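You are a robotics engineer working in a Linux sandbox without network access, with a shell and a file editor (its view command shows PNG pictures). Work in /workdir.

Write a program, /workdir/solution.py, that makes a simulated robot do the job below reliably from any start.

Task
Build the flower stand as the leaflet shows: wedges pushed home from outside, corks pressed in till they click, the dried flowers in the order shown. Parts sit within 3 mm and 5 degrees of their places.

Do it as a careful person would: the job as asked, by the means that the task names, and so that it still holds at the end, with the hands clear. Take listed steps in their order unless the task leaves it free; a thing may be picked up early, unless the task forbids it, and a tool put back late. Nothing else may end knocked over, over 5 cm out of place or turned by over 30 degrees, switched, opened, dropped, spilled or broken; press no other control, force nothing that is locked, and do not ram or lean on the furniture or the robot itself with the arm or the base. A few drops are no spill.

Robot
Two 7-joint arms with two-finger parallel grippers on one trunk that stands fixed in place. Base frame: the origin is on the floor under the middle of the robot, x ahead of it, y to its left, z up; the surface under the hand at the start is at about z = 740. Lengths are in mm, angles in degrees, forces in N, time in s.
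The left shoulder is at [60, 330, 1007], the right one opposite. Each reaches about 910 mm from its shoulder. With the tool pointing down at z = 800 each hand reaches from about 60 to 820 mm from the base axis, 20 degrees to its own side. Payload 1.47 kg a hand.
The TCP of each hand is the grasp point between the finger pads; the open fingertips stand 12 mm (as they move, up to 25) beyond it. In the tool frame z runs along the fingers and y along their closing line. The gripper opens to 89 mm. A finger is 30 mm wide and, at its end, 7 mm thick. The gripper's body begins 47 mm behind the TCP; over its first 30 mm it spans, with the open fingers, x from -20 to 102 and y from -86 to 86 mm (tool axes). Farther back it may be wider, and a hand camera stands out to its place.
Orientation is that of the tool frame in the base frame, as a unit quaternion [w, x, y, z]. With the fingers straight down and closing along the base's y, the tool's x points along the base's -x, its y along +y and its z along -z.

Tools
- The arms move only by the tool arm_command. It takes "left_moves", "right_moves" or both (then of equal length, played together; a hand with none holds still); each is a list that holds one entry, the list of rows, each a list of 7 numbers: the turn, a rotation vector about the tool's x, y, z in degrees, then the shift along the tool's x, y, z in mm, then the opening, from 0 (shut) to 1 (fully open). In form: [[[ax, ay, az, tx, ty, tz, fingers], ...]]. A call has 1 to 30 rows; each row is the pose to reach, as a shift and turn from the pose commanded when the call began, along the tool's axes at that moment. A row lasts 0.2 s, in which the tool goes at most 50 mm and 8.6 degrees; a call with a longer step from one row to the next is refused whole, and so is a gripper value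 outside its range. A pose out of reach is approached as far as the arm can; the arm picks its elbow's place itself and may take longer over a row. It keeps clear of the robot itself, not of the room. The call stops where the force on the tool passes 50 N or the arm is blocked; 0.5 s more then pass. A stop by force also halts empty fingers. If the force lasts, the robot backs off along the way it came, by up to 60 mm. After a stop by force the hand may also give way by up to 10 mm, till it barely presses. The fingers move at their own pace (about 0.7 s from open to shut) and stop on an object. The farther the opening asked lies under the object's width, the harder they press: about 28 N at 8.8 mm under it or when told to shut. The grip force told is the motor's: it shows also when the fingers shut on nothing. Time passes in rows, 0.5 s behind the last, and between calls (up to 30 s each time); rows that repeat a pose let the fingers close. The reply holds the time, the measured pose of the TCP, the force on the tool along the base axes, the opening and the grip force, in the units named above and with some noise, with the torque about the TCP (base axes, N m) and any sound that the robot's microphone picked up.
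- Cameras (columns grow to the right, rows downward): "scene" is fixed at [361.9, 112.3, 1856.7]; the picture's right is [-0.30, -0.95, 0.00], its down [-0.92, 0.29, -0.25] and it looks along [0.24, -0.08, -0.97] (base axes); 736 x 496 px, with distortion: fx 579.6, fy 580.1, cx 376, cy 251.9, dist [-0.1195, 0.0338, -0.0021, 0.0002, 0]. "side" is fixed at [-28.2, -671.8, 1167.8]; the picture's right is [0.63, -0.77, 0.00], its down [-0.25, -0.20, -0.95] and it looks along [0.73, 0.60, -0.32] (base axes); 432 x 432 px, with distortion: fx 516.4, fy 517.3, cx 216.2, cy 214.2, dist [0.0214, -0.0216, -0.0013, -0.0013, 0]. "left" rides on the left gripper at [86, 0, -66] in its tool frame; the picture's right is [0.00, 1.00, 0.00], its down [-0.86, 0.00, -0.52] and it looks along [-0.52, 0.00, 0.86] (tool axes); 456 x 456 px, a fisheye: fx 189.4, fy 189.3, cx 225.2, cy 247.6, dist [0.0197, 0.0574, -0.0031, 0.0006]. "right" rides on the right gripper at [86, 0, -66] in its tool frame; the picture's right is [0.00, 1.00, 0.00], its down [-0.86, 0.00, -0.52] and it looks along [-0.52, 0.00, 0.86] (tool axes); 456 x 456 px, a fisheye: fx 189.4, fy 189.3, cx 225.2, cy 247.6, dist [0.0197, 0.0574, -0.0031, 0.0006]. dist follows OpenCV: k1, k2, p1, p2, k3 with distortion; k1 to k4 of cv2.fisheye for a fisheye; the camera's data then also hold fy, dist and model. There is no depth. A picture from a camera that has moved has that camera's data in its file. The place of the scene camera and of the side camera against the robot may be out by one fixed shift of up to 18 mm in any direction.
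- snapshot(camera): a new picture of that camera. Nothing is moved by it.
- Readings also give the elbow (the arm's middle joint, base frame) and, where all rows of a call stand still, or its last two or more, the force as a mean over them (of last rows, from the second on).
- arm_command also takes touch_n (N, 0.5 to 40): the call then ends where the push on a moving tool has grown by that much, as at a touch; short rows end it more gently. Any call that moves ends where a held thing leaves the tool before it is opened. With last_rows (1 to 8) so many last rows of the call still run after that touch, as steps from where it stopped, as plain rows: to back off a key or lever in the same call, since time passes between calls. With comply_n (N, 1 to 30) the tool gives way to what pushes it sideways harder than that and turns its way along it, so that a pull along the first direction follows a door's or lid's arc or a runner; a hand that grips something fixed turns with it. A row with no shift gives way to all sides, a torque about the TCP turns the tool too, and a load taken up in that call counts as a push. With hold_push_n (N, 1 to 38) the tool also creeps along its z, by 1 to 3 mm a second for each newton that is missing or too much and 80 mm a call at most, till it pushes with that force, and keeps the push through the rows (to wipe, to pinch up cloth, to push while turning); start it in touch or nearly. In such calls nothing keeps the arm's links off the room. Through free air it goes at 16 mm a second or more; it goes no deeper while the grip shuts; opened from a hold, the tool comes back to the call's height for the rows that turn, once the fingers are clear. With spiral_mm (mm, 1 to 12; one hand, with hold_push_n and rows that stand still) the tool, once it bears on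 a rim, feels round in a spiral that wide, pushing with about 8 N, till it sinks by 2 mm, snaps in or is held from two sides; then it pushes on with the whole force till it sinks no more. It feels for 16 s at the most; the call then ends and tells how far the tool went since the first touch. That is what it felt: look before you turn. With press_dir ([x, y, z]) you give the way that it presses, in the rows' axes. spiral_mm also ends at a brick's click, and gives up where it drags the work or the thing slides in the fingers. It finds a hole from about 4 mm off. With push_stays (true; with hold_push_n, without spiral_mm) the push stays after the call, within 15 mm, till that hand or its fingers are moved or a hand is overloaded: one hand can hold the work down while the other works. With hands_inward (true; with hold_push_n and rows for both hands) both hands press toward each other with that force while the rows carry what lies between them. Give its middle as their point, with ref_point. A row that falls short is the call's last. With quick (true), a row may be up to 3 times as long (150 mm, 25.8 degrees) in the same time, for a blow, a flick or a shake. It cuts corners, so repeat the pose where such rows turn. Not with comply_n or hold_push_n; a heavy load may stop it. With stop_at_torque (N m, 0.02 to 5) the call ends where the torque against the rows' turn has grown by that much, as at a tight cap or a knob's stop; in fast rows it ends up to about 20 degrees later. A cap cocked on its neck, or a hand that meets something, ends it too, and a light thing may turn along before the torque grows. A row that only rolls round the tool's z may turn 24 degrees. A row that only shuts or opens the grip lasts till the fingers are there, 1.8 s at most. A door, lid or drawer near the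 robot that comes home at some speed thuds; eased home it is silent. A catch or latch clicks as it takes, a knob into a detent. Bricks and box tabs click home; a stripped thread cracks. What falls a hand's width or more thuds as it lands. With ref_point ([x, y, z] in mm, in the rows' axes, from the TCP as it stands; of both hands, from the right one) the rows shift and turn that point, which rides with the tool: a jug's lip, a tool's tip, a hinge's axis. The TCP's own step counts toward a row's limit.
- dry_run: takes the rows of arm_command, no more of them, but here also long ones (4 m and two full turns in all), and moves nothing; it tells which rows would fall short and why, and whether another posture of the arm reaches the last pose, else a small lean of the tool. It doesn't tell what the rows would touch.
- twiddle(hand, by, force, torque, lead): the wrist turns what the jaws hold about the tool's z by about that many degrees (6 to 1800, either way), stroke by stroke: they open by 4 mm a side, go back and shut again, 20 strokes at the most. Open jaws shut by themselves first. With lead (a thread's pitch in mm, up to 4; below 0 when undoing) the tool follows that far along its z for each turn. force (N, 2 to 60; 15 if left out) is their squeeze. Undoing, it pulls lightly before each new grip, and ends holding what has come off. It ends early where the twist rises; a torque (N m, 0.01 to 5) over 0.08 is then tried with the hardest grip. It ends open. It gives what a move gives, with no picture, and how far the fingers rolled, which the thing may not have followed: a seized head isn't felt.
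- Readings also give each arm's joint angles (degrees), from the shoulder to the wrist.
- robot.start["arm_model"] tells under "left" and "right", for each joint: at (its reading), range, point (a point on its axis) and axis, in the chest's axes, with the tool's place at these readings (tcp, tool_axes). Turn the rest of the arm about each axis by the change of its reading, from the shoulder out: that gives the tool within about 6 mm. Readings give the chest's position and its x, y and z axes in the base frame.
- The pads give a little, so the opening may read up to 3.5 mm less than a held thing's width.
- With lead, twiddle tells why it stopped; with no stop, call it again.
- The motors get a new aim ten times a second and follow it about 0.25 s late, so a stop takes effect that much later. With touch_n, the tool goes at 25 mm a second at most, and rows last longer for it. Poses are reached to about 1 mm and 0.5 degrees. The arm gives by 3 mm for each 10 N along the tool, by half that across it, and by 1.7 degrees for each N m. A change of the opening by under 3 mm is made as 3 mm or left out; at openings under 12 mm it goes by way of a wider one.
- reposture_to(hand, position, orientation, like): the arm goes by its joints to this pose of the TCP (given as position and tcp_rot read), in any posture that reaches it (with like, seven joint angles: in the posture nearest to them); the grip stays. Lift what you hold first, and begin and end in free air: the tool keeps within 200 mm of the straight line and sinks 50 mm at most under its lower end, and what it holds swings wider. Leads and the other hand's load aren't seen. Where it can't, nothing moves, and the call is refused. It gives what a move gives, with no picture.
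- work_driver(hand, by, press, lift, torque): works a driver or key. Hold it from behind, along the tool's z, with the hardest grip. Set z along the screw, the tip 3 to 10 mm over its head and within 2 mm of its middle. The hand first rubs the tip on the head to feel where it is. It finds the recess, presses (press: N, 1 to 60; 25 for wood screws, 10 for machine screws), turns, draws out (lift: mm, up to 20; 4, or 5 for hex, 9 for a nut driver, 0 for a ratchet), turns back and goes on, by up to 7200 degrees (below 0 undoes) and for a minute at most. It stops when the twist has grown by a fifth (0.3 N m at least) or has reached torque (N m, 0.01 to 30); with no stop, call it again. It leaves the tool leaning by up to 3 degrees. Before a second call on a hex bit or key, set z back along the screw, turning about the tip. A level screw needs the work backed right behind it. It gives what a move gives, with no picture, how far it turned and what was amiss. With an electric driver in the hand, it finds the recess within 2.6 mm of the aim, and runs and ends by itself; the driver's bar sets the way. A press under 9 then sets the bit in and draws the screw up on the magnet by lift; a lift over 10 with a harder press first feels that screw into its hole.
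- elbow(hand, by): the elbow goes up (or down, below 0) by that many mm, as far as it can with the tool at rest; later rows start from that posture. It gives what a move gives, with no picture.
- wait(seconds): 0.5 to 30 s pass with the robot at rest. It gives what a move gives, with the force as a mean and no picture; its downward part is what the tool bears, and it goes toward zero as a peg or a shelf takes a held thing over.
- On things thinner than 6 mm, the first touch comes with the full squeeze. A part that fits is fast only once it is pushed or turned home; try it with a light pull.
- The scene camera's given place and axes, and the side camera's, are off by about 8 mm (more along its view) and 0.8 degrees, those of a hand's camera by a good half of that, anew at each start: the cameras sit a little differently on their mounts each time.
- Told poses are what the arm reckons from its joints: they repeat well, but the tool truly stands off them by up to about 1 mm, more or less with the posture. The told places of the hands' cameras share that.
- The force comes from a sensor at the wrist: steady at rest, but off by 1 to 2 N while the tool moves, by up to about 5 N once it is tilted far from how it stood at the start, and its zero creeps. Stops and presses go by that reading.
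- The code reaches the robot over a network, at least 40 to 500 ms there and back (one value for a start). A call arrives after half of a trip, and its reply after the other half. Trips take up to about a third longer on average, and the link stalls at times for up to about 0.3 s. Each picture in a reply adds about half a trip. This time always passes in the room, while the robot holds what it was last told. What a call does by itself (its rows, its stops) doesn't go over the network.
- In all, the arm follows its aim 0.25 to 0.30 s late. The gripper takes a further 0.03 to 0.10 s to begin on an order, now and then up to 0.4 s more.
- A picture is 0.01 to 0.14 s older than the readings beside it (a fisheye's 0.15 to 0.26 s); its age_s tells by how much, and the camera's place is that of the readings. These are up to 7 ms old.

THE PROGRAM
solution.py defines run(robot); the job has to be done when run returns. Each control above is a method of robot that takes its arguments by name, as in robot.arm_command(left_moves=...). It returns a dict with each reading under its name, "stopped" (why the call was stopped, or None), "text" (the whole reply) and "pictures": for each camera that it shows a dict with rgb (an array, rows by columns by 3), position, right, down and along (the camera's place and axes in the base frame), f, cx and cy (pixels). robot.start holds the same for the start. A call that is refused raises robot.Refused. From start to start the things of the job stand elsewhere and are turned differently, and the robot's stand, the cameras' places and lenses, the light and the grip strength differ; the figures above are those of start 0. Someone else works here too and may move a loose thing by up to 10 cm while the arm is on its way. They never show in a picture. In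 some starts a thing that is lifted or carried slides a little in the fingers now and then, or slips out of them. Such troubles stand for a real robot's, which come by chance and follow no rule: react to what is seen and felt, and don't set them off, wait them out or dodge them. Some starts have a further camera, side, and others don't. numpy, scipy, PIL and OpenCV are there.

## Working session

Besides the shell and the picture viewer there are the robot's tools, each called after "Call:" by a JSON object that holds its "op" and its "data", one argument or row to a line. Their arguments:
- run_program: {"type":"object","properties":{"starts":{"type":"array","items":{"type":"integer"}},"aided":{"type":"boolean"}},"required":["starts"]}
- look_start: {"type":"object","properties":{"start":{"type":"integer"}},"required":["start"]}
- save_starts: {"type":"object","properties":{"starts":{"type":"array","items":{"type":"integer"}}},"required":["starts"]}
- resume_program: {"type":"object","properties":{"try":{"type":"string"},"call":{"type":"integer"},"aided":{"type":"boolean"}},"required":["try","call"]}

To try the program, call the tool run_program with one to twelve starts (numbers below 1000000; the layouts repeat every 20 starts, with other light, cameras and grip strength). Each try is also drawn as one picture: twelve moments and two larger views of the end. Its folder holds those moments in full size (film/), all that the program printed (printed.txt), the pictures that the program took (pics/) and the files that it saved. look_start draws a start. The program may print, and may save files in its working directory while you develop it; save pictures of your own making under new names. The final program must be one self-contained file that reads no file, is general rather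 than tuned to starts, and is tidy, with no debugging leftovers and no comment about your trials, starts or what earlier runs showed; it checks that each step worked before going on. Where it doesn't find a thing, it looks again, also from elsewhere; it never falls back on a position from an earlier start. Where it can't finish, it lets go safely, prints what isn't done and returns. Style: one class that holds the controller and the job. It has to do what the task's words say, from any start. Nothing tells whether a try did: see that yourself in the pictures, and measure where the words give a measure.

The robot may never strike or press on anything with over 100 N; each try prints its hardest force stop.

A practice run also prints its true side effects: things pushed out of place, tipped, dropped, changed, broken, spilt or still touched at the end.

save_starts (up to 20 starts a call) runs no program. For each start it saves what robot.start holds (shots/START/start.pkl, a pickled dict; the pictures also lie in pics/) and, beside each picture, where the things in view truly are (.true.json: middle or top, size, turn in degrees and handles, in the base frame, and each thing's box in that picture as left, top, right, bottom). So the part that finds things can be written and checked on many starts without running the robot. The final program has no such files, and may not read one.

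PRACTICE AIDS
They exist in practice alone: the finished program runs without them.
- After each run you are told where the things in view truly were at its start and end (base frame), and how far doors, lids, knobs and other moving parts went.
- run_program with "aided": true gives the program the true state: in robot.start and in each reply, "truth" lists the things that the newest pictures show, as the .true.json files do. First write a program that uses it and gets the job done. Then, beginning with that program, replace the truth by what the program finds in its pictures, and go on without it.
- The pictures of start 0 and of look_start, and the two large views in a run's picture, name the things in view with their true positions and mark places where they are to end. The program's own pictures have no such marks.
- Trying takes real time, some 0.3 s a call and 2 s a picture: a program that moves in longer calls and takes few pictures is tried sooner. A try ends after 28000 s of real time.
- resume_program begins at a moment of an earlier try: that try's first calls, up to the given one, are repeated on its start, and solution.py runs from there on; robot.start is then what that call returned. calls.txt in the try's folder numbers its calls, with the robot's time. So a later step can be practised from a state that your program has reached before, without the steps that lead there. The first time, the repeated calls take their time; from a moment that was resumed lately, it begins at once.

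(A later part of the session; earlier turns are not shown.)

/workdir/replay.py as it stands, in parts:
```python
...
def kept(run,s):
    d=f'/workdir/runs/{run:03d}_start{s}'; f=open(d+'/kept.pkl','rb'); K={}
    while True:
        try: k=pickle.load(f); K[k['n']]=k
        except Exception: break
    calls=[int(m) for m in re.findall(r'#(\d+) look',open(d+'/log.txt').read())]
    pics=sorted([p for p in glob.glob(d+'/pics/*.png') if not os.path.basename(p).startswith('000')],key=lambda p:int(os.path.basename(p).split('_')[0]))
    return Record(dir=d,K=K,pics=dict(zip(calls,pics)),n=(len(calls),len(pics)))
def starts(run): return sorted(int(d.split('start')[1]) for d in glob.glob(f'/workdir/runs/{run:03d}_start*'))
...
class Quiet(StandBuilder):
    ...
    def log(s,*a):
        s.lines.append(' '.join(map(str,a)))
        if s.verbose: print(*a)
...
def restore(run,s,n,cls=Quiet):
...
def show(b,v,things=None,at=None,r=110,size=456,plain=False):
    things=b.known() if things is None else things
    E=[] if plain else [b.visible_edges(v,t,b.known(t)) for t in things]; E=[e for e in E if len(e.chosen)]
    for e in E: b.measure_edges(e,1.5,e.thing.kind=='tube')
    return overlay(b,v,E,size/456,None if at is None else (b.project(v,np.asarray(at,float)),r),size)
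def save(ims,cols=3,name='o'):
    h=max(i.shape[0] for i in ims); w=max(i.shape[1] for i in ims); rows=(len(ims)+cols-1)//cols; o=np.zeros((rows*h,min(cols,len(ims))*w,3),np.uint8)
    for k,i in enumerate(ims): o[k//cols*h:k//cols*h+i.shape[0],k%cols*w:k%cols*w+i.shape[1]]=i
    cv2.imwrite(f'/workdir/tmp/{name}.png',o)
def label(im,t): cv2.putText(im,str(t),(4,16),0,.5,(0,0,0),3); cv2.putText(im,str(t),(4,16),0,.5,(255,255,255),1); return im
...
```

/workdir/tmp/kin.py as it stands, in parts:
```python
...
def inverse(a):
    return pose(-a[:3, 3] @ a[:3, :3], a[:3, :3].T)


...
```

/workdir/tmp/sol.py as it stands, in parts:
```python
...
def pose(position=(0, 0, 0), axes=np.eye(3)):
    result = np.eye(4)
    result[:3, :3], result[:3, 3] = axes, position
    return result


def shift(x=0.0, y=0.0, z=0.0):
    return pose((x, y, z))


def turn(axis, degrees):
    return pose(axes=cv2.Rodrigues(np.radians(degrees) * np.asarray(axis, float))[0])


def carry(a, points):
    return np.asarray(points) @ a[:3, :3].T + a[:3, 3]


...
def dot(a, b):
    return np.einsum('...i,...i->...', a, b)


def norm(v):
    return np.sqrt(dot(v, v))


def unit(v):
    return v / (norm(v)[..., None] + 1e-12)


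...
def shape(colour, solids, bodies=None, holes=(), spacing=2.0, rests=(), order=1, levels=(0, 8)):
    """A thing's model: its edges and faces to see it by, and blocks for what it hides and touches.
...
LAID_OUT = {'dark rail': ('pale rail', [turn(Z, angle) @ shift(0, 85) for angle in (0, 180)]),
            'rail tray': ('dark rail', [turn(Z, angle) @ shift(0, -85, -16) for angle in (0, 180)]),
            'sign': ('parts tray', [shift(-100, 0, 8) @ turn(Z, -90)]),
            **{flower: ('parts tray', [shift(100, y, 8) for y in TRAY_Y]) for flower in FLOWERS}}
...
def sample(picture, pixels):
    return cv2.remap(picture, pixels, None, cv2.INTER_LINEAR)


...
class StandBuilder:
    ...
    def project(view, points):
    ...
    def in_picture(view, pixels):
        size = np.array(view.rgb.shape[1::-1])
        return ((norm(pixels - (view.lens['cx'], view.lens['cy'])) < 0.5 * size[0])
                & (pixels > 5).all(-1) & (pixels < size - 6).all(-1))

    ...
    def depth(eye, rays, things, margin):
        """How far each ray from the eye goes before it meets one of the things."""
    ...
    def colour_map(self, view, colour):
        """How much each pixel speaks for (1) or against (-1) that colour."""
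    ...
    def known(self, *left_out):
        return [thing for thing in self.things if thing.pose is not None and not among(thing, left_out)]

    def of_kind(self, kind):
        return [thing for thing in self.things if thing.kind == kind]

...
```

```bash
cd /workdir; W=170 ./lg.py 13 117 1010 1150 q | cut -c1-170 | grep -v "slid\|^ sight 0" | head -50; grep -h " tray .* tray \[" runs/01[0-3]_*/log.txt | sed 's/.*tray \[\([0-9.]*\)\].*/\1/' | sort -n | awk '{a[int($1*20)]++} END{for(k=0;k<16;k++) printf "%.2f:%d ",k/20,a[k]; print ""}'; grep " tray .* tray \[0\.[012]" runs/01[0-3]_*/log.txt | cut -c1-110 | awk '{c[$1]++; if(c[$1]<3) print}'
```

```text
1011 k80 sight 0.70 0.69 moved 0.3 plin 0.82/170 pale 0.73/137 dark 0.73/219 post 0.65/92 post 0.59/84 tube 0.44/58 tube 0.38/57 wedg 0.55/32 wedg 0.67/45
 sight plinth (596.6 6.5 752.5) y-65 t0L ERR[0.6 2.5 1.5 y0 t0] | wedge (567.2 111.5 841.9) y115 t0 ERR[0.2 2.5 1.9 y-1 t0]
 check tube 0.38/0.42
 way out tube 312 [inf 2.2] ['globe amaranth']
 way out globe amaranth 150 [2.5] []
 way out tube 81 [inf inf inf inf inf inf inf] []
 PLAN globe amaranth right seat None cost 30.1 grasp 2 [783. -341. 883.] park [717. -489. 741.]
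1034 k81 confirm globe amaranth edges 0.53 fill 0.77 moved 0.8
 confirm globe amaranth (780.1 -342.4 822.9) y-145 t2 ERR[-0.9 0.6 2.9 y0 t-1]
1071 k82 tray parts tray [0.11] [3.9 -0.3 -0.]
 search globe amaranth 47 43 [636.1 -405.8 750.2] fill 0.86 edges 0.52 True
 inspect globe amaranth (671.8 -453.3 746.3) y122 t86L ERR[1.8 0.7 0.3 y0 t0]
 PLAN tube right seat 0 cost 2.6 grasp 10 [820. -350. 786.]
1077 k83 confirm tube edges 0.40 fill 0.71 moved 2.9
 confirm tube (821.3 -347.4 786.1) y-137 t0L ERR[1.3 2.6 0.1 y0 t0]
 sight plinth (596.4 4.1 751.6) y-65 t0L ERR[0.4 0.1 0.6 y0 t0] | tube (586.7 74.4 887.4) y-50 t0L ERR[-1.3 1.4 -0.6 y0 t-1]
 sight plinth (595.7 3.8 751.7) y-65 t0L ERR[-0.3 -0.2 0.7 y0 t0] | tube (584.2 71.8 887.6) y-50 t0L ERR[-1.8 1.8 -0.4 y0 t-1]
1100 lowered tube left 1.9 [0. 0. 0.]
1103 k86 sight 0.58 0.56 moved 0.9 plin 0.72/84 pale 0.67/128 dark 0.63/31 post 0.41/20 tube 0.41/38 tube 0.25/39 tube 0.16/40 wedg 0.31/6
 sight plinth (596.4 3.3 752.0) y-65 t0L ERR[0.4 -0.7 1.0 y0 t0] | wedge (568.1 106.5 841.3) y115 t0 ERR[1.1 -1.5 1.3 y-1 t0]
 check tube 0.41/0.13
 way out tube 94 [inf inf inf inf inf inf inf] []
 PLAN tube left seat 3 cost inf grasp 0 [671. -137. 755.]
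 SETBACK no way was found to move the tube
1125 k87 tray parts tray [0.1] [2.1 0.4 -0.]
 tube ends 0.00
 search tube 73 59 [671.4 -135.9 753.3] fill 0.78 edges 0.75 False
 inspect tube (671.4 -135.9 753.3) y140 t92 ERR[0.4 1.1 1.3 y0 t2]
 way out tube 95 [inf inf inf inf inf inf inf] []
 PLAN tube left seat 3 cost inf grasp 0 [671. -136. 753.]
 SETBACK no way was found to move the tube
1145 k88 tray parts tray [0.09] [0.6 2.7 0.]
 tube ends 0.00
 search tube 77 55 [671.3 -136.3 753.] fill 0.79 edges 0.79 False
 inspect tube (671.3 -136.3 753.0) y111 t91 ERR[0.3 0.7 1.0 y0 t1]
 way out tube 92 [inf inf inf inf inf inf inf] []
 PLAN tube left seat 3 cost inf grasp 0 [671. -136. 753.]
 SETBACK no way was found to move the tube
0.00:0 0.05:6 0.10:11 0.15:0 0.20:1 0.25:0 0.30:3 0.35:5 0.40:9 0.45:4 0.50:37 0.55:53 0.60:32 0.65:14 0.70:2 0.75:0 
runs/013_start107/log.txt: 590.3 tray parts tray [0.23] [ 4.9 -0.6 -0. ]
runs/013_start107/log.txt: 605.5 tray parts tray [0.12] [ 1.5 -3.5 -0. ]
runs/013_start117/log.txt: 565.5 tray parts tray [0.1] [0.6 2.5 0. ]
runs/013_start117/log.txt: 588.9 tray parts tray [0.1] [ 3.5 -0.7 -0. ]
runs/013_start117/log.txt:1070.9 tray parts tray [0.11] [ 3.9 -0.3 -0. ]
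runs/013_start117/log.txt:1124.7 tray parts tray [0.1] [ 2.1  0.4 -0. ]
runs/013_start117/log.txt:1144.8 tray parts tray [0.09] [0.6 2.7 0. ]
runs/013_start117/log.txt:1163.2 tray parts tray [0.1] [-0.4  2.5 -0. ]
runs/013_start117/log.txt:1185.4 tray parts tray [0.09] [ 1.8  1.3 -0. ]
runs/013_start117/log.txt:1207.3 tray parts tray [0.09] [0.2 1.7 0. ]
runs/013_start117/log.txt:1229.1 tray parts tray [0.1] [-0.6  2.  -0. ]
```

```bash
cd /workdir; cat src/55_plan.py
```

```text
    # ------------------------------------------------------------ planning

    def shoulder(self, hand):
        return self.arms[hand].points[0]

    def reach_costs(self, hand, tools, heights, *ways):
        """The strain of each tool pose and of the poses on the ways from it; infinite where the arm can't do them."""
        costs = np.full(len(tools), np.inf)
        near = np.flatnonzero(norm(tools[:, :3, 3] - 170 * tools[:, :3, 2] - self.shoulder(hand)) < 735)
        if len(near):
            joints, strain = self.postures(hand, tools[near])
            strain += 0.004 * np.abs(joints - self.joints(hand)).sum(1)
            costs[near] = np.where(self.arm_room(heights, hand, joints) > 8, strain, np.inf)
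            for way in ways:
                fine = costs[near] < np.inf
                near, joints = near[fine], joints[fine]
                if len(near):
                    farther, strain = self.postures(hand, way[near], joints)
                    costs[near] += np.where(self.arm_room(heights, hand, farther) > 8, 0.3 * strain, np.inf)
        return costs

    def hold_costs(self, places, options, maps, away, seated=False):
        """What it costs to hold a thing, by place, hand, grasp and symmetry; places holds the symmetries of each.

        The hand has to come and go both along its own axis and by the shift away, which is in the thing's frame at
        a seat and else in the base frame.
        """
        shorts = [pose(unit(away) * (grasp.short or 0) * seated) for grasp in options]
        tools = places[:, None] @ np.array([short @ grasp.pose for short, grasp in zip(shorts, options)])[:, None]
        lifted = tools.copy()
        lifted[..., :3, 3] += places[:, None, :, :3, :3] @ away if seated else away
        lean, roll = np.degrees(np.arccos(np.clip(-tools[..., 2, 2], -1, 1))), np.degrees(np.abs(tools[..., 2, 1]))
        room, camera_low = np.full(lean.shape, np.inf), tools[..., 2, :] @ (86, 0, -66 - STAND_OFF, 1) < TABLE + 35
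        for k, grasp in enumerate(options):
            cloud = gripper_cloud(grasp.opening, grasp.width, STAND_OFF)
            left = (lean[:, k] < 93) & (roll[:, k] < 25) & (grasp.short is not None or not seated)
            for heights, cost in zip(maps, (13, 8, 3, 1, 0)):
                for poses in (tools, lifted)[:1 + away[:2].any()]:
                    if left.any():
                        left[left] = self.headroom(heights, poses[:, k][left], cloud) > 0.8
                room[:, k][left] = cost * (0.4 if seated else 1) + grasp.cost / 2
        costs, clear = np.full((2, *room.shape), np.inf), room < np.inf
        tools, lifted = tools[clear], lifted[clear]
        for cost, hand in zip(costs, HANDS):
            cost[clear] = self.reach_costs(hand, tools, maps[-1], lifted, tools @ shift(z=-STAND_OFF))
        noise = self.random.exponential(0.01 + min(self.setbacks, 3), (2, 1, *room.shape[1:]))
        return np.moveaxis(costs + room + (lean / 70) ** 2 + (roll / 7) ** 2 + 7 * camera_low + noise, 0, 1)

    def best_hold(self, places, options, maps):
        """The hand, the grasp and the one of the places that suit best."""
        costs = self.hold_costs(places[None], options, maps, 30 * Z)[0]
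        if costs.min() == np.inf:
            raise RuntimeError('no hand gets at it')
        hand, grasp, place = np.unravel_index(costs.argmin(), costs.shape)
        return HANDS[hand], options[grasp], place

    def free_table(self, things, lowest=TABLE):
        """A flat map of how far each point is from these things, the leaflet, and ground under the lowest height."""
        heights = self.relief(things)[0]
        free = ((lowest <= heights) & (heights <= TABLE)).astype(np.uint8)
        return cv2.distanceTransform(free, cv2.DIST_L2, 5).ravel()

    def parking_places(self, thing, count):
        """Random poses in which the thing may be put down on the bare table, many of them at its front edge."""
        model, random, ways = thing.shape, self.random, STEPS[thing.kind].parked
        if thing.pose[2, 2] < 0.9 and not self.load or self.giving_up:
            ways = [*ways, pose(axes=thing.pose[:3, :3])]
        spots = random.uniform((self.edge + 50, -450, 0), (790, 450, 0), (30 * count, 3))
        if thing.kind in ('wedge', 'sign'):
            spots[::2, 0] = self.edge + random.uniform(30, 44, 15 * count)
        places = motions(spots, np.outer(random.uniform(0, 360, len(spots)), Z))
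        places = places @ random.choice(ways, len(spots)) @ pose(-model.middle)
        points = carry_all(places, np.r_[model.corners, random.choice(model.cloud, 50)])
        places[:, 2, 3] += TABLE - points[:, :len(model.corners), 2].min(1)
        room = np.minimum(self.free_table(self.known(thing))[cells(points)], 520 - np.abs(points[..., 1]))
        return places[room.min(1) > 20][:count]

    @staticmethod
    def variants(thing):
        """The poses in which the thing looks as it does now; the first of a round thing has its y level."""
        spin = heading(thing.pose[2]) if len(thing.shape.symmetries) > 2 else 0
        return thing.pose @ turn(Z, spin) @ thing.shape.symmetries

    def plan(self, thing, parks=0, more=()):
        """The first move on the cheapest way of a thing to a seat, over so many places on the table if that helps.

        It tells the hand and the grasp, which may be one of those more, the thing's pose as it is to be taken, and
        where it goes: to a seat, turned by a symmetry, if its turn has come, or else to a place on the table.
        """
        model, maps, seats = thing.shape, self.relief(self.known(thing)), self.free_seats(thing.kind)
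        usual, poses = len(GRASPS[thing.kind]), self.variants(thing)
        options = GRASPS[thing.kind] + ([self.load.grasp] if self.load else list(more))
        if self.load:
            source = np.full((2, len(options), 1), np.inf)
            source[HANDS.index(self.load.hand), -1] = 0
        else:
            source = self.hold_costs(poses[None], options, maps, 60 * Z)[0]
            source[..., 1:] += DETOUR / 2 * (thing.kind == 'sign')
        goals = np.array([self.seat_pose(thing.kind, seat) @ model.symmetries for seat in seats])
        seating = self.hold_costs(goals, options, maps, STEPS[thing.kind].entry, True)
        due = thing.kind == self.open_step()[0] and not self.giving_up
        totals = [np.where(due, seating + source.min(2)[..., None] + (self.load.handicap if self.load else 0), np.inf)]
        if parks and source.min() < np.inf:
            places = self.parking_places(thing, parks)[:, None] @ model.symmetries[::1 + len(poses) // 12]
            parking = self.hold_costs(places, options, maps, 60 * Z)
            own = parking[:, :, :usual].min(3).reshape(len(places), -1)
            if thing.kind in FLOWERS:
                parking = self.hold_costs(shift(z=8) @ places, options, maps, 60 * Z)
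            onward = DETOUR + (own + seating[:, :, :usual].min((0, 3)).ravel()).min(1)
            onward = np.minimum(onward, DETOUR + (own + (own + onward[:, None]).min(0)).min(1))
            onward = onward if due and not more else np.minimum(onward, 60)
            totals.append(parking + source.min(2)[..., None] + onward[:, None, None, None])
        total = min(totals, key=np.min)
        place, hand, grasp, symmetry = np.unravel_index(total.argmin(), total.shape)
        move = Record(cost=total.min(), thing=thing, hand=HANDS[hand], grasp=options[grasp], seat=None,
                      pose=poses[source[hand, grasp].argmin()])
        if total is totals[0]:
            move.seat, move.symmetry = seats[place], model.symmetries[symmetry]
        else:
            move.place = places[place, symmetry]
        return move

    def loose_grasps(self, thing):
        """Random grasps from above that get some hold of the thing as it lies: enough to take it to a freer place."""
        random, count = self.random, 9000 // min(len(thing.shape.symmetries), 8)
        points = carry(thing.pose, random.permutation(thing.shape.cloud)[:600])
        lines = [heading(axis) for other in (thing, *self.of_kind('parts tray')) if other.pose is not None
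                 for axis in other.pose[:3, :3].T if abs(axis[2]) < 0.6]
        yaws = random.choice(lines, count) + 7.5 * random.integers(48, size=count) * (random.random(count) < 0.8)
        leans = random.choice((0, 0, 6, 12, 20, 30, 45), count) * random.choice((-1, 1), count)
        tips = (motions(random.choice(points, count), np.outer(yaws + 90 * random.integers(4, size=count), Z))
                @ motions(random.uniform((-14, 0, -10), (14, 0, -2), (count, 3)), np.outer(180 - leans, Y)))
        tips[:, 2, 3] = np.maximum(tips[:, 2, 3], max(TABLE, points[:, 2].min()) + 1.3 + 16 * np.abs(tips[:, 2, 0]))
        found = []
        for tip in tips:
            local = (points - tip[:3, 3]) @ tip[:3, :3]
            between = local[(np.abs(local[:, 0]) < 17) & (local[:, 2] < 0.5)]
            if len(between) < 10 or local[:, 2].min() < -42:
                continue
            ends = between[:, 1].min(), between[:, 1].max()
            on_pads = between[(np.abs(between[:, 0]) < 11) & (between[:, 2] < -2.5)]
            patches = [on_pads[np.abs(on_pads[:, 1] - end) < 0.6] for end in ends]
            if all(map(len, patches)):
                a, b = (patch.mean(0) for patch in patches)
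                width, askew = 2 * round((ends[1] - ends[0]) / 2), norm((a - b) * (1, 0, 1)) / norm(a - b)
                lever = norm(carry(tip, (a + b) / 2) - self.middle(thing))
                if 4 < width < 70 and askew < 0.5:
                    grip = inverse(self.variants(thing)[0]) @ tip @ shift(0, sum(ends) / 2, -fingertip(width))
                    found.append(Record(pose=grip, width=width, least=2, opening=width + 8, short=None,
                                        cost=8 * askew + (lever / 25) ** 2 - 14 / max(a[2], b[2])))
        return found

    def way_out(self, thing, *waiting):
        """A move that takes the thing out of a tight spot, or one that first takes away what is in the way of that."""
        near = [(norm((self.middle(other) - self.middle(thing))[:2]), other)
                for other in self.known(thing, *waiting, *self.stand()) if other.kind in STEPS]
        near = [other for distance, other in sorted(near, key=lambda pair: pair[0]) if distance < 220]
        loose = leaning_grasps(thing.shape) if thing.kind in FLOWERS else self.loose_grasps(thing)
        options, costs = GRASPS[thing.kind] + loose, []
        for count in range(len(near) + 1):
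            maps = self.relief(self.known(thing, *near[:count]))
            costs.append(self.hold_costs(self.variants(thing)[None], options, maps, 60 * Z).min((0, 1, 3)))
            if costs[-1].min() < 9:
                break
        count = np.argmin(np.min(costs, 1) + 4 * np.sqrt(np.arange(len(costs))))
        self.log('way out', thing.kind, len(options), np.min(costs, 1).round(1), [other.kind for other in near[:count]])  #DBG
        if count:
            return self.way_out(near[count - 1], thing, *waiting)
        return self.plan(thing, 150, [options[k] for k in np.argsort(costs[0])[:12]])

    def vantages(self, hands, point, count, leans=(0, 25), backs=(55, 80, 115, 160, 210)):
        """A hand and poses of its tool from which it sees the point closely and from different sides."""
        rows = np.array([(yaw, lean, back) for yaw in range(0, 360, 20) for lean in leans for back in backs])
        tools = np.array([tool_pose(point, yaw, lean) @ shift(-20, 0, -back) for yaw, lean, back in rows])
        rays = carry_all(tools, np.array([[86, 0, -66]]))[:, 0] - point
        heights, cloud = self.relief(self.obstacles())[-1], gripper_cloud(WIDEST, 0)
        clear = self.headroom(np.maximum(heights, self.safe_height() - 20), tools, cloud) > 20
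        hidden = self.depth(point, unit(rays), self.obstacles(), 2.0) < norm(rays)
        choices = []
        for hand in hands:
            costs = rows[:, 2] / 25 + 6 * hidden + self.reach_costs(hand, tools, heights)
            costs = np.where(clear, costs + self.random.random(len(rows)), np.inf)
            joints = self.postures(hand, tools)[0]
            chosen, total = [], 0
            for _ in range(count):
                chosen, total = chosen + [costs.argmin()], total + costs.min()
                costs = costs + np.interp(unit(rays) @ unit(rays[chosen[-1]]), (0.6, 0.96, 1), (0, 9, 24))
            chosen.sort(key=lambda k: joints[k, 6] * -np.sign(self.joints(hand)[6]))
            choices.append((total, hand, tools[chosen]))
        total, hand, tools = min(choices, key=lambda choice: choice[0])
        if total == np.inf:
            raise RuntimeError('no camera gets a view')
        self.openings[hand] = WIDEST
        return hand, tools

    def site_costs(self, sites, free, shunned):
        """How unhandy it is to build with the plinth at each of the poses; it should keep off the shunned things."""
        parts, rails = (min(HANDS, key=lambda hand: norm(self.shoulder(hand) - self.middle(self.of_kind(kind)[0])))
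                        if self.of_kind(kind)[0].pose is not None else side
                        for kind, side in (('parts tray', 'right'), ('dark rail', 'left')))
        row = carry_all(sites, np.array([(x, ROW_Y, 0) for x in (-135, 0, 135)]))
        reaches = np.c_[norm((row - self.shoulder(parts))[..., :2]) - 640,
                        norm((row[:, 1] - self.shoulder(rails))[:, :2]) - 650]
        facing = dot(sites[:, :2, 1], unit((row[:, 1] - self.shoulder(parts) * (1, 0.5, 0))[:, :2]))
        tall = self.free_table([thing for thing in self.known(*self.stand()) if thing.kind in FLOWERS], 0)
        return (((np.maximum(reaches, 0) / 30) ** 2).sum(1) + 8 * (1 - facing)
                + (np.maximum(0, 170 - self.free_table(shunned, 0)[cells(row)].min(1)) / 20) ** 2 * bool(shunned)
                + (np.maximum(0, 130 - tall[cells(row)].min(1)) / 30) ** 2
                + (np.maximum(0, 45 - free[cells(carry_all(sites, self.plinth.shape.corners))].min(1)) / 18) ** 2)

    def drag_ways(self, shunned):
        """Clear ways on which the plinth can slide to a handier place, the best first."""
        shares, start = np.linspace(0, 1, 19)[:, None], self.plinth.pose
        free, outline = self.free_table(self.known(*self.stand())), surface([block(244, 100, 0, 0)], 12)
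        outline = outline[(np.abs(outline[:, :2]) > (121, 49)).any(1)].astype(np.float32)
        begin = np.array([*start[:2, 3], heading(start[:, 0])])
        ends = self.random.uniform((self.edge + 60, -220, begin[2] - 215), (720, 220, begin[2] + 215), (20000, 3))
        costs = self.site_costs(self.planar(ends), free, shunned) + np.abs(ends - begin) @ (0.002, 0.002, 0.003)
        fits = free[cells(carry_all(self.planar(ends), outline))].min(1) > 10
        useful = np.flatnonzero(fits & (costs < self.site_costs(start[None], free, shunned)[0] - 1))
        ends = np.repeat(ends[useful[np.argsort(costs[useful])][:1500]], 4, 0)
        bends = self.random.normal(size=ends.shape) * (35, 35, 20) * (np.arange(len(ends)) % 4)[:, None]
        ways = (1 - shares) * begin + shares * ends[:, None] + 2 * shares * (1 - shares) * bends[:, None]
        ways = self.planar(ways.reshape(-1, 3)).reshape(-1, len(shares), 4, 4)
        room = np.reshape([free[cells(carry_all(way, outline))].min(1) for way in ways.astype(np.float32)],
                          (-1, len(shares)))
        return ways[(room >= np.minimum(8, room[:, :1] - 0.5 + 40 * shares.T)).all(1)]

    def plan_drag(self, posts, shunned):
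        """A hand, one of the posts, a grasp of it and the plinth's way to a handier place; None if there is none."""
        ways, heights, holds = self.drag_ways(shunned), self.relief(self.known(*self.stand()))[-1], []
        for post in posts:
            around = self.relief([thing for thing in self.stand() if thing is not post])[1]
            for grasp in DRAGS:
                grip = STEPS['post'].seats[post.seat] @ grasp.pose
                cloud = gripper_cloud(grasp.opening, grasp.width, STAND_OFF)
                if self.headroom(around, [self.plinth.pose @ grip], cloud)[0] > 0.8:
                    holds.append(Record(post=post, grasp=grasp, grip=grip, cloud=cloud))
        for way in ways[np.unique(np.geomspace(1, len(ways), 25).astype(int)) - 1] if len(ways) and holds else []:
            tools, choices = np.array([way[::3] @ hold.grip for hold in holds]), []
            for hand in HANDS:
                joints, strain = self.postures(hand, tools.reshape(-1, 4, 4))
                leaps = np.abs(np.diff(joints.reshape(len(holds), -1, 7), axis=1)).max((1, 2))
                strain = np.where(leaps < 80, strain.reshape(len(holds), -1).max(1), np.inf)
                choices += [Record(cost=cost + hold.grasp.cost, hand=hand, way=way, **vars(hold))
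                            for cost, hold, poses in zip(strain, holds, tools)
                            if cost < 10 and self.headroom(heights, poses, hold.cloud).min() > 5]
            if choices:
                return min(choices, key=lambda choice: choice.cost)
        return None

    @staticmethod
    def planar(rows):
        """Poses on the table from rows of x, y and yaw."""
        return motions(np.c_[rows[:, :2], np.full(len(rows), TABLE)], np.outer(rows[:, 2], Z))
```

```bash
cd /workdir; W=190 ./lg.py 13 115 880 1500 q | grep -v "sight\|^ *slid\|k[0-9]* slid" | cut -c1-190 | head -90
```

```text
890 lowered cork left 5.0 [0. 0. 0.]
 check cork 0.51/0.84
 check cork 0.43/0.86
906 pressed 38 True
 PLAN cork right seat 3 cost 2.9 grasp 9 [517. -307. 750.]
912 k75 confirm cork edges 0.20 fill 0.73 moved 3.5
 confirm cork (516.1 -303.6 750.5) y20 t0L
 SETBACK the cork is not where it was
930 k76 tray parts tray [0.6] [1.6 1.1 0.]
 search cork 326 249 [516.8 -301.8 753.2] fill 0.95 edges 0.59 False
 inspect cork (516.8 -301.8 753.2) y-86 t59
 PLAN cork right seat 3 cost 4.0 grasp 10 [517. -302. 753.]
936 k77 confirm cork edges 0.62 fill 0.49 moved 0.3
 confirm cork (516.8 -302.1 753.2) y94 t59
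950 SETBACK the cork slipped out of the fingers
963 k78 tray parts tray [0.62] [1.2 0.9 0.]
 search cork 421 341 [534.9 -260.3 759.6] fill 0.97 edges 0.56 False
 inspect cork (534.9 -260.3 759.6) y70 t179
 PLAN cork right seat 3 cost 6.2 grasp 17 [570. -302. 753.]
968 k79 confirm cork edges 0.48 fill 0.76 moved 0.6
 confirm cork (570.3 -303.0 752.5) y69 t62L
985 lowered cork left 4.9 [0. 0. 0.]
 check cork 0.37/0.72
 check cork 0.51/0.86
1010 pressed 27 True
 PLAN cork left seat None cost 39.5 grasp 30 [535. -260. 760.] park [591. -330. 754.]
1031 k83 confirm cork edges 0.55 fill 0.63 moved 0.2
 confirm cork (534.9 -260.1 759.7) y170 t179
1038 SETBACK the fingers missed the cork
1058 k84 tray parts tray [0.56] [2.4 0.5 0.]
 search cork 332 306 [537. -263.6 759.7] fill 0.95 edges 0.54 False
 inspect cork (537.0 -263.6 759.7) y64 t179
 PLAN cork right seat None cost 39.6 grasp 30 [537. -264. 760.] park [507. -342. 754.]
1076 k85 confirm cork edges 0.58 fill 0.71 moved 0.6
 confirm cork (536.9 -263.0 759.6) y175 t179
1084 SETBACK the fingers missed the cork
1098 k86 tray parts tray [0.59] [1.9 0.2 0.]
 search cork 391 321 [539.7 -262.9 759.5] fill 0.95 edges 0.56 False
 inspect cork (539.7 -262.9 759.5) y-28 t179
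 way out cork 629 [2.] []
 PLAN cork right seat None cost 55.2 grasp 30 [540. -263. 760.] park [462. 0. 754.]
 SETBACK a pose is out of reach
 way out cork 636 [2.1] []
 PLAN cork left seat None cost 40.5 grasp 30 [540. -263. 760.] park [490. -325. 754.]
1145 k87 confirm cork edges 0.51 fill 0.65 moved 0.6
 confirm cork (539.7 -262.3 759.4) y176 t179
1189 k88 tray parts tray [0.58] [2.2 0.6 0.]
 search cork 300 286 [492.1 -326.8 755.1] fill 0.97 edges 0.53 False
 inspect cork (492.1 -326.8 755.1) y-55 t89
 PLAN cork right seat 2 cost 13.4 grasp 20 [492. -327. 755.]
1198 k89 confirm cork edges 0.63 fill 0.83 moved 0.3
 confirm cork (492.3 -327.0 755.0) y159 t89
1216 lowered cork left 5.5 [0. 0. 0.]
 check cork 0.53/0.85
 check cork 0.56/0.84
1235 pressed 38 True
 PLAN lavender left seat 0 cost 11.4 grasp 0 [708. -193. 890.]
1258 k93 confirm lavender edges 0.60 fill 0.87 moved 0.8
 confirm lavender (706.5 -195.1 829.6) y177 t1 ERR[2.5 -1.1 -0.4 y0 t0]
1285 lowered lavender left 1.0 [0. 0. 0.]
 check lave 0.38/0.87
 PLAN billy button left seat 0 cost 8.1 grasp 3 [706. -80. 879.]
1299 k96 confirm billy button edges 0.30 fill 0.79 moved 0.3
 confirm billy button (705.5 -82.0 819.2) y94 t2 ERR[1.5 -0.0 0.2 y0 t-1]
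 SETBACK the billy button is not where it was
1326 k97 tray parts tray [0.63] [-0.9 -0.8 -0.]
 laid out billy button fill 0.87 edges 0.63
 inspect billy button (704.6 -81.9 819.4) y1 t2 ERR[0.6 0.1 0.4 y0 t-1]
 PLAN billy button left seat 0 cost 7.1 grasp 3 [706. -80. 879.]
1342 k98 confirm billy button edges 0.36 fill 0.80 moved 0.5
 confirm billy button (704.6 -82.5 819.1) y88 t2 ERR[0.6 -0.5 0.1 y0 t-1]
1367 lowered billy button left 0.7 [0. 0. 0.]
 check bill 0.17/0.04
 PLAN globe amaranth left seat 0 cost 7.1 grasp 2 [709. -249. 879.]
1377 k102 confirm globe amaranth edges 0.71 fill 0.83 moved 0.5
 confirm globe amaranth (706.5 -250.3 819.5) y171 t1 ERR[1.5 0.7 -0.5 y0 t0]
1399 lowered globe amaranth left 0.6 [0. 0. 0.]
 check glob 0.42/0.75
 PLAN bunny tail left seat 0 cost 7.8 grasp 0 [708. -137. 886.]
1408 k106 confirm bunny tail edges 0.65 fill 0.62 moved 0.4
 confirm bunny tail (705.9 -138.0 825.6) y179 t2 ERR[1.9 0.0 -0.4 y0 t-0]
1428 lowered bunny tail left 0.9 [0. 0. 0.]
 check bunn 0.21/-0.16
 SETBACK the bunny tail is not in its seat
1451 k109 search bunny tail 84 6 [538.2 141.3 891.2] fill -0.27 edges 0.08 False
 search bunny tail 78 5 [600.4 74.9 817.3] fill -0.94 edges 0.48 False
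 search bunny tail 73 6 [583.6 61.3 835.9] fill -0.29 edges 0.07 False
 search bunny tail 67 6 [527.7 150.7 850.9] fill -0.53 edges 0.19 False
 search bunny tail 61 5 [582.6 60.1 836.8] fill -0.30 edges 0.10 False
 inspect bunny tail LOST
```

```bash
cd /workdir; W=190 ./lg.py 13 118 920 1600 q | grep -v "^ *sight 0\|^ *slid\|k[0-9]* slid\|k[0-9]* sight" | sed 's/sight plinth ([^|]*|/  /' | cut -c1-170 | head -100
```

```text
932 k83 confirm sign edges 0.68 fill 0.81 moved 1.4
 confirm sign (501.0 -269.1 762.7) y-90 t0L ERR[1.0 0.9 -0.3 y-0 t0]
944 SETBACK the sign slipped out of the fingers
962 k84 tray parts tray [0.61] [-0.5 -0.1 -0.]
 search sign 57 22 [456.2 -160.5 858.9] fill -0.58 edges 0.11 False
 search sign 35 15 [550.1 -265.8 824.4] fill -0.06 edges 0.25 False
 search sign 20 14 [552.7 -233.2 833.9] fill 0.21 edges 0.28 False
 search sign 6 3 [455.8 -241.2 874.7] fill -0.70 edges 0.17 False
 search sign 3 3 [412.3 -177.8 865.6] fill -0.93 edges 0.21 False
 inspect sign LOST
1013 k85 search sign 267 126 [614.1 -617.6 761.8] fill 0.57 edges 0.42 False
 survey plinth (541.0 29.2 751.1) y-56 t0L ERR[1.0 -0.8 0.1 y0 t0] | pale rail (556.0 39.2 825.0) y-56 t0L ERR[1.0 -0.8 -0.0 y0 t0] | dark rail (555.9 39.3 787.1) y-56 t0
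1027 k86 laid out sign fill 0.04 edges 0.26
 inspect sign (499.9 -269.9 762.7) y-90 t0L ERR[5.9 -17.9 -8.3 y-0 t0]
 PLAN sign left seat 0 cost 7.7 grasp 7 [500. -270. 763.]
1044 k87 confirm sign edges 0.13 fill 0.79 moved 1.0
 confirm sign (500.9 -270.0 762.8) y-90 t0L ERR[6.9 -18.0 -8.2 y-0 t0]
 SETBACK the sign is not where it was
1066 k88 tray parts tray [0.54] [-0.4 0.1 -0.1]
 search sign 142 95 [484.7 -244.9 763.] fill 0.62 edges 0.26 True
 search sign 47 12 [508.9 -393.1 820.4] fill 0.55 edges 0.52 False
 inspect sign (508.9 -393.1 820.4) y-146 t9 ERR[14.9 -141.1 49.4 y-56 t9]
1081 k89 tray parts tray [0.54] [-0.5 -0.3 -0.]
 search sign 84 26 [563.9 -420.4 869.7] fill 0.21 edges 0.32 False
 search sign 58 18 [481.3 -538. 802.5] fill 0.82 edges 0.33 False
 search sign 40 14 [560.9 -520.9 806.3] fill 0.59 edges 0.44 False
 inspect sign (560.9 -520.9 806.3) y-12 t100 ERR[66.9 -268.9 35.3 y0 t100]
1096 k90 laid out sign fill 0.28 edges 0.13
 search sign 520 151 [621.8 -617.1 755.] fill 0.72 edges 0.19 True
 search sign 369 123 [600.4 -617.5 755.] fill 0.68 edges 0.15 True
 search sign 246 86 [620.3 -603.8 810.6] fill 0.67 edges 0.20 False
 search sign 160 60 [573.9 -511.2 849.5] fill 0.26 edges 0.21 False
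 search sign 100 45 [537.6 -684.2 771.6] fill 0.87 edges 0.16 False
 inspect sign LOST
1142 k91 search sign 272 122 [614.8 -616.6 762.4] fill 0.46 edges 0.48 False
 survey plinth (541.0 29.2 751.1) y-56 t0L ERR[1.0 -0.8 0.1 y0 t0] | pale rail (556.0 39.2 825.0) y-56 t0L ERR[1.0 -0.8 -0.0 y0 t0] | dark rail (555.9 39.3 787.1) y-56 t0
1158 k92 search sign 553 161 [710.4 -685.2 755.] fill 0.74 edges 0.09 True
 search sign 392 92 [511.1 -702.3 766.] fill 0.73 edges 0.17 False
 search sign 300 77 [561.4 -621.8 755.] fill 0.54 edges 0.08 True
 search sign 223 31 [653.7 -700.7 777.1] fill 0.74 edges 0.10 False
 search sign 192 30 [600.2 -618.5 756.2] fill 0.55 edges 0.23 False
 inspect sign LOST
1206 k93 search sign 195 123 [618.5 -615.5 763.1] fill 0.52 edges 0.51 False
 survey plinth (541.0 29.2 751.1) y-56 t0L ERR[1.0 -0.8 0.1 y0 t0] | pale rail (556.0 39.2 825.0) y-56 t0L ERR[1.0 -0.8 -0.0 y0 t0] | dark rail (555.9 39.3 787.1) y-56 t0
1229 k94 search sign 751 222 [711.4 -684.9 755.] fill 0.69 edges 0.11 True
 search sign 529 104 [559.6 -619.5 755.] fill 0.66 edges 0.12 True
 search sign 425 63 [651.2 -722.3 780.3] fill 0.66 edges 0.06 False
 search sign 362 64 [620.6 -616.9 755.] fill 0.48 edges 0.11 True
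 search sign 298 55 [525.4 -732. 769.8] fill 0.64 edges 0.15 False
 inspect sign LOST
1276 k95 search sign 199 88 [548.2 -622. 755.] fill 0.73 edges 0.41 True
 survey plinth (541.0 29.2 751.1) y-56 t0L ERR[1.0 -0.8 0.1 y0 t0] | pale rail (556.0 39.2 825.0) y-56 t0L ERR[1.0 -0.8 -0.0 y0 t0] | dark rail (555.9 39.3 787.1) y-56 t0
 PLAN sign right seat 0 cost 10.3 grasp 2 [548. -622. 755.]
1289 k96 confirm sign edges 0.24 fill 0.18 moved 2.7
 confirm sign (547.1 -619.6 755.0) y178 t0L ERR[53.1 -367.6 -16.0 y88 t0]
 SETBACK the sign is not where it was
1301 k97 laid out sign fill 0.13 edges 0.28
 inspect sign (500.0 -269.8 762.7) y-90 t0L ERR[6.0 -17.8 -8.3 y-0 t0]
 PLAN sign left seat 0 cost 8.0 grasp 6 [500. -270. 763.]
1313 k98 confirm sign edges 0.14 fill 0.77 moved 0.6
 confirm sign (500.5 -270.1 762.7) y-90 t0L ERR[6.5 -18.1 -8.3 y-0 t0]
 SETBACK the sign is not where it was
1337 k99 tray parts tray [0.53] [-0.6 -0.1 -0.1]
 search sign 106 81 [488. -250.5 767.] fill 0.78 edges 0.33 False
 search sign 25 15 [507.6 -256.1 778.7] fill 0.62 edges 0.27 False
 search sign 10 5 [555.4 -329.4 872.8] fill -0.57 edges 0.16 False
 search sign 5 2 [547.6 -316.7 872.3] fill -0.57 edges 0.17 False
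 search sign 3 2 [534.4 -263.5 873.2] fill -2.50 edges 0.00 False
 inspect sign (488.0 -250.5 767.0) y92 t3 ERR[-6.0 1.5 -4.0 y2 t3]
 PLAN sign right seat 0 cost 6.1 grasp 2 [488. -250. 767.]
1344 k100 confirm sign edges 0.46 fill 0.77 moved 1.7
 confirm sign (488.5 -252.0 766.4) y92 t3 ERR[-5.5 0.0 -4.6 y2 t3]
    sign (510.4 7.8 786.6) y-56 t0 ERR[4.4 2.8 -3.4 y2 t-3]
    sign (509.0 10.2 785.7) y-56 t0 ERR[5.0 3.2 -3.3 y2 t-3]
1366 lowered sign left 10.2 [0. 0. 0.]
    sign (506.3 7.9 787.7) y-57 t6 ERR[2.3 1.9 -0.3 y2 t3]
1379 lowered sign left 9.5 [0. 0. 0.]
    sign (508.1 8.2 785.7) y-55 t0 ERR[2.1 2.2 -0.3 y2 t-8]
1384 lowered sign left 12.0 [0.7 0.5 0.]
    sign (506.8 8.5 785.9) y-57 t0 ERR[1.8 2.5 -0.1 y1 t-8]
1399 lowered sign left 7.8 [-0.7 -0.4 0.]
    sign (505.1 3.3 785.6) y-56 t1 ERR[2.1 2.3 -1.4 y1 t-6]
1405 lowered sign left 12.5 [-0.4 0.7 0.]
    sign (504.0 3.6 785.0) y-58 t0 ERR[3.0 0.6 -2.0 y1 t-7]
1419 lowered sign left 7.5 [0.4 -0.7 0.]
    sign (505.1 0.2 785.8) y-57 t0 ERR[2.1 2.2 -1.2 y1 t-7]
1426 lowered sign left 12.5 [1.3 0.9 0.]
    sign (505.1 1.5 785.4) y-58 t0 ERR[3.1 2.5 -0.6 y1 t-8]
1439 lowered sign left 8.3 [-1.4 -0.8 0.]
1440 SETBACK the sign does not go in
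 PLAN sign right seat None cost 19.9 grasp 24 [505. -4. 785.] park [441. -82. 740.]
1472 k110 search sign 35 31 [437.4 -81.4 755.] fill 0.36 edges 0.54 True
 inspect sign (437.4 -81.4 755.0) y-127 t0L ERR[-0.6 -0.4 -0.0 y-1 t0]
 PLAN sign right seat 0 cost 7.3 grasp 2 [437. -81. 755.]
1481 k111 confirm sign edges 0.55 fill 0.19 moved 1.1
 confirm sign (438.4 -81.9 754.9) y-126 t0L ERR[0.4 -0.9 -0.1 y0 t0]
    sign (504.9 0.5 785.3) y-58 t0L ERR[-0.1 0.5 0.3 y1 t0]
    sign (503.6 -3.3 786.4) y-59 t0L ERR[-0.4 0.7 0.4 y0 t0]
1500 lowered sign left 13.3 [0. 0. 0.]
    sign (502.2 -3.0 785.3) y-59 t0L ERR[0.2 1.0 0.3 y1 t0]
```

```bash
cd /workdir; cat > tmp/t23.py <<'EOF'
from replay import *
ims=[]
for run,s,n in ((13,118,84),(13,118,99),(13,118,110)):
    b,views,k=restore(run,s,n)
    T=[x for x in b.truth if 'sign' in x['name']][0]; print(T)
    for v in views: ims.append(label(show(b,v,[],at=T['centre'],r=80,plain=True,size=400),'%d k%d'%(s,n)))
save(ims,3)
EOF
./py tmp/t23.py;  W=190 ./lg.py 13 115 1450 1600 q | grep -v "sight\|^ *slid\|k[0-9]* slid" | cut -c1-150 | head -20
```

```text
{'name': 'slate sign', 'centre': [494.0, -252.0, 771.0], 'size': [56.0, 4.0, 30.0], 'yaw': -90.0, 'tilt': 0, 'foot_top_z': [756.0, 786.0]}
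{'name': 'slate sign', 'centre': [494.0, -252.0, 771.0], 'size': [56.0, 4.0, 30.0], 'yaw': -90.0, 'tilt': 0, 'foot_top_z': [756.0, 786.0]}
{'name': 'slate sign', 'centre': [438.0, -81.0, 755.0], 'size': [56.0, 4.0, 30.0], 'yaw': 54.0, 'tilt': 0, 'foot_top_z': [740.0, 770.0]}
1451 k109 search bunny tail 84 6 [538.2 141.3 891.2] fill -0.27 edges 0.08 False
 search bunny tail 78 5 [600.4 74.9 817.3] fill -0.94 edges 0.48 False
 search bunny tail 73 6 [583.6 61.3 835.9] fill -0.29 edges 0.07 False
 search bunny tail 67 6 [527.7 150.7 850.9] fill -0.53 edges 0.19 False
 search bunny tail 61 5 [582.6 60.1 836.8] fill -0.30 edges 0.10 False
 inspect bunny tail LOST
1493 k110 search bunny tail 4 4 [591.6 59.1 903.6] fill 0.64 edges 0.44 False
 survey plinth (537.3 105.8 750.7) y-57 t0L ERR[0.3 -1.2 -0.3 y0 t0] | pale rail (552.3 115.9 824.7) y-57 t0L ERR[0.3 -2.1 -0.3 y0 t0] | dark rail (55
 PLAN sign left seat 0 cost 5.2 grasp 2 [504. -171. 763.]
1507 k111 confirm sign edges 0.65 fill 0.84 moved 1.1
 confirm sign (505.5 -170.3 763.1) y-89 t0L ERR[1.5 0.7 0.1 y-0 t0]
1527 lowered sign left 12.4 [0. 0. 0.]
1541 lowered sign left 5.4 [0. 0. 0.]
 check sign 0.57/0.24
 check wedg 0.39/0.21
 check wedg 0.27/0.13
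 check pale 0.68/0.67 dark 0.47/0.47 post 0.42/0.74 post 0.48/0.70 lave 0.56/0.80 bill 0.44/0.56 glob 0.46/0.81 bunn 0.29/0.09 tube 0.32/0.25 tube 0.2
 wedges [[0.0, -0.2, 85.0], [0.3, 0.3, 81.5]]
```

View /workdir/tmp/o.png

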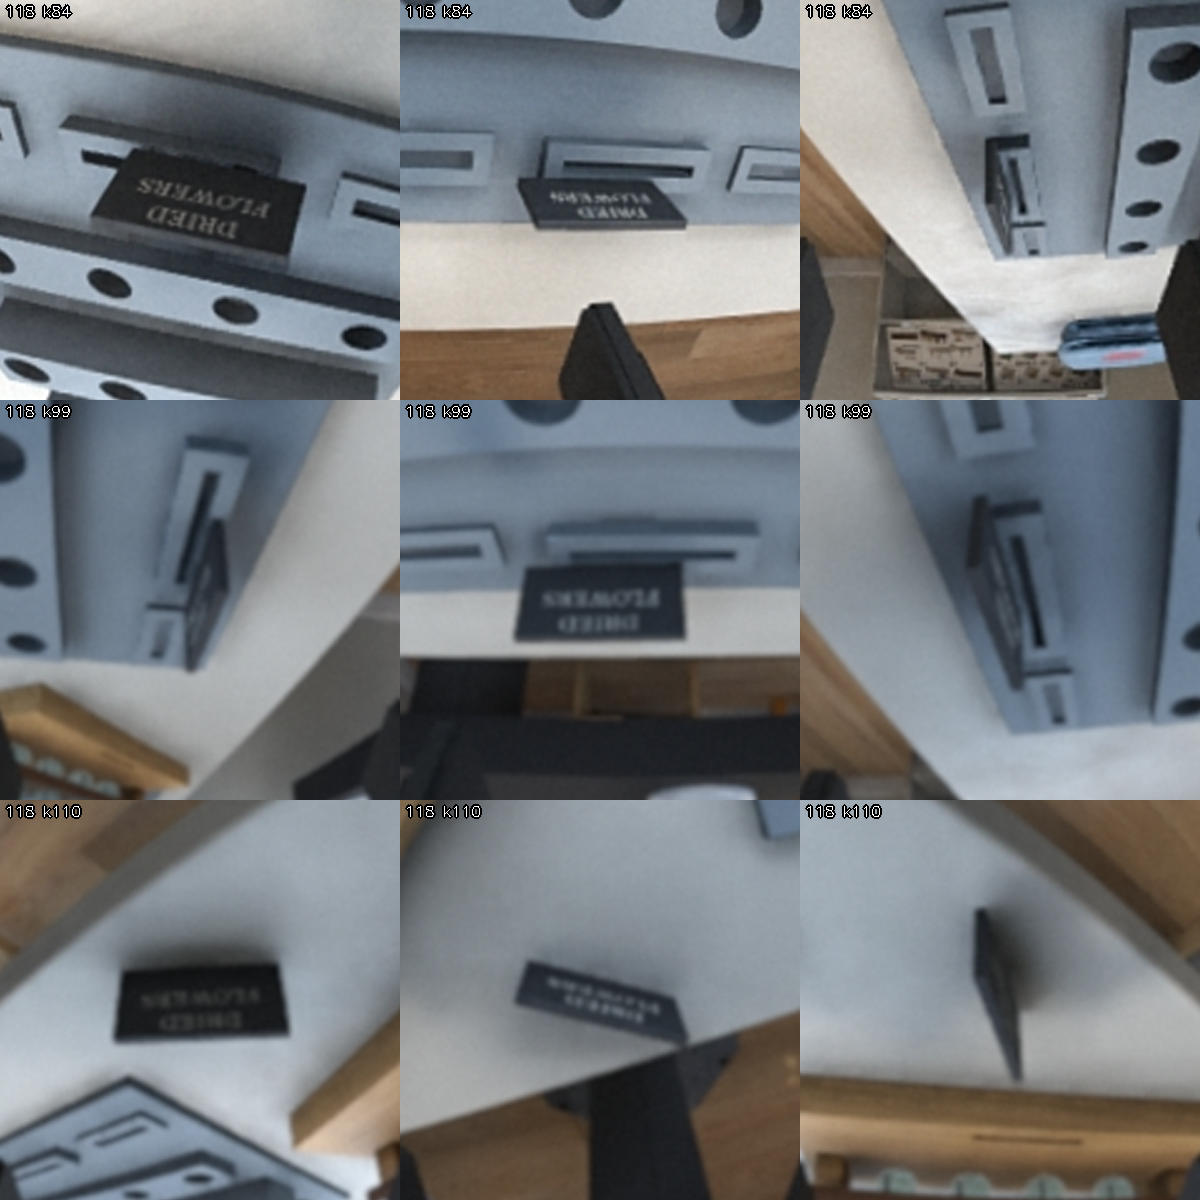

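```bash
cd /workdir; cat > tmp/t24.py <<'EOF'
from replay import *
rows={'sign':[], 'tray':[], 'side':[]}; per=[]
for run in (12,13):
  for s in starts(run):
    R=kept(run,s); ns=[n for n,k in R.K.items() if k['tag'] in('inspect','survey')]
    for n in ns[:1]+ns[1:][::3][:3]:
        b,views,k=restore(run,s,n)
        T=[x for x in b.truth if 'sign' in x['name']]
        if not T or T[0]['tilt']>3: continue
        T=T[0]; sign=b.of_kind('sign')[0]; P=pose(T['centre'])@turn(Z,T['yaw'])@shift(z=-15)
        sign.pose=P; tray=b.of_kind('parts tray')[0]
        if tray.pose is None:
            if norm(np.array(T['centre'])[2]-763)>1: continue
            tray.pose=P@inverse(LAID_OUT['sign'][1][0])
            if tray.pose[0,0]<0: tray.pose=P@turn(Z,180)@inverse(LAID_OUT['sign'][1][0])
        for v in views:
            b.colour_map(v,'slate'); eye=v.pose[:3,3]
            if norm(eye-T['centre'])>330: continue
            for name,t in (('sign',sign),('tray',tray)):
                pts=carry(t.pose,t.shape.faces.points); nr=unit(t.shape.faces.normals@t.pose[:3,:3].T); rays=unit(pts-eye); px=b.project(v,pts)
                ok=(-dot(nr,rays)>0.35)&b.in_picture(v,px)&(b.depth(eye,rays,[*b.known(t),v.gripper],1.5)>norm(pts-eye)-2)&(b.depth(eye,rays,[t],-0.5)>norm(pts-eye)-2)&(norm(pts-eye)<330)
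                if name=='sign': loc=t.shape.faces.points; ok&=(np.abs(loc[:,0])<25)&(loc[:,2]>10)&(loc[:,2]<27)
                if ok.sum()<5: continue
                val=np.c_[sample(v.tints,px[None])[0],np.log(sample(v.shades,px[None])[0][:,0]+0.03)]
                if name=='sign': rows[name].append(val[ok]); per.append([s,n,*np.median(val[ok],0)])
                else: rows['tray'].append(val[ok&(nr[:,2]>.5)]); rows['side'].append(val[ok&(nr[:,2]<.5)])
for k,v in rows.items():
    v=np.concatenate(v); print(k,len(v)); print(np.percentile(v,[2,10,25,50,75,90,98],axis=0).T)
per=np.array(per); print(np.percentile(per[:,2:],[0,5,25,50,75,95,100],axis=0).T)
pickle.dump(rows,open('/workdir/tmp/signpix.pkl','wb'))
EOF
timeout 570 ./py tmp/t24.py
```

```text
Traceback (most recent call last):
  File "/workdir/tmp/t24.py", line 13, in <module>
    if norm(np.array(T['centre'])[2]-763)>1: continue
       ~~~~^^^^^^^^^^^^^^^^^^^^^^^^^^^^^^
  File "/workdir/tmp/sol.py", line 62, in norm
    return np.sqrt(dot(v, v))
                   ~~~^^^^^^
  File "/workdir/tmp/sol.py", line 58, in dot
    return np.einsum('...i,...i->...', a, b)
           ~~~~~~~~~^^^^^^^^^^^^^^^^^^^^^^^^
ValueError: einstein sum subscripts string contains too many subscripts for operand 0
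```

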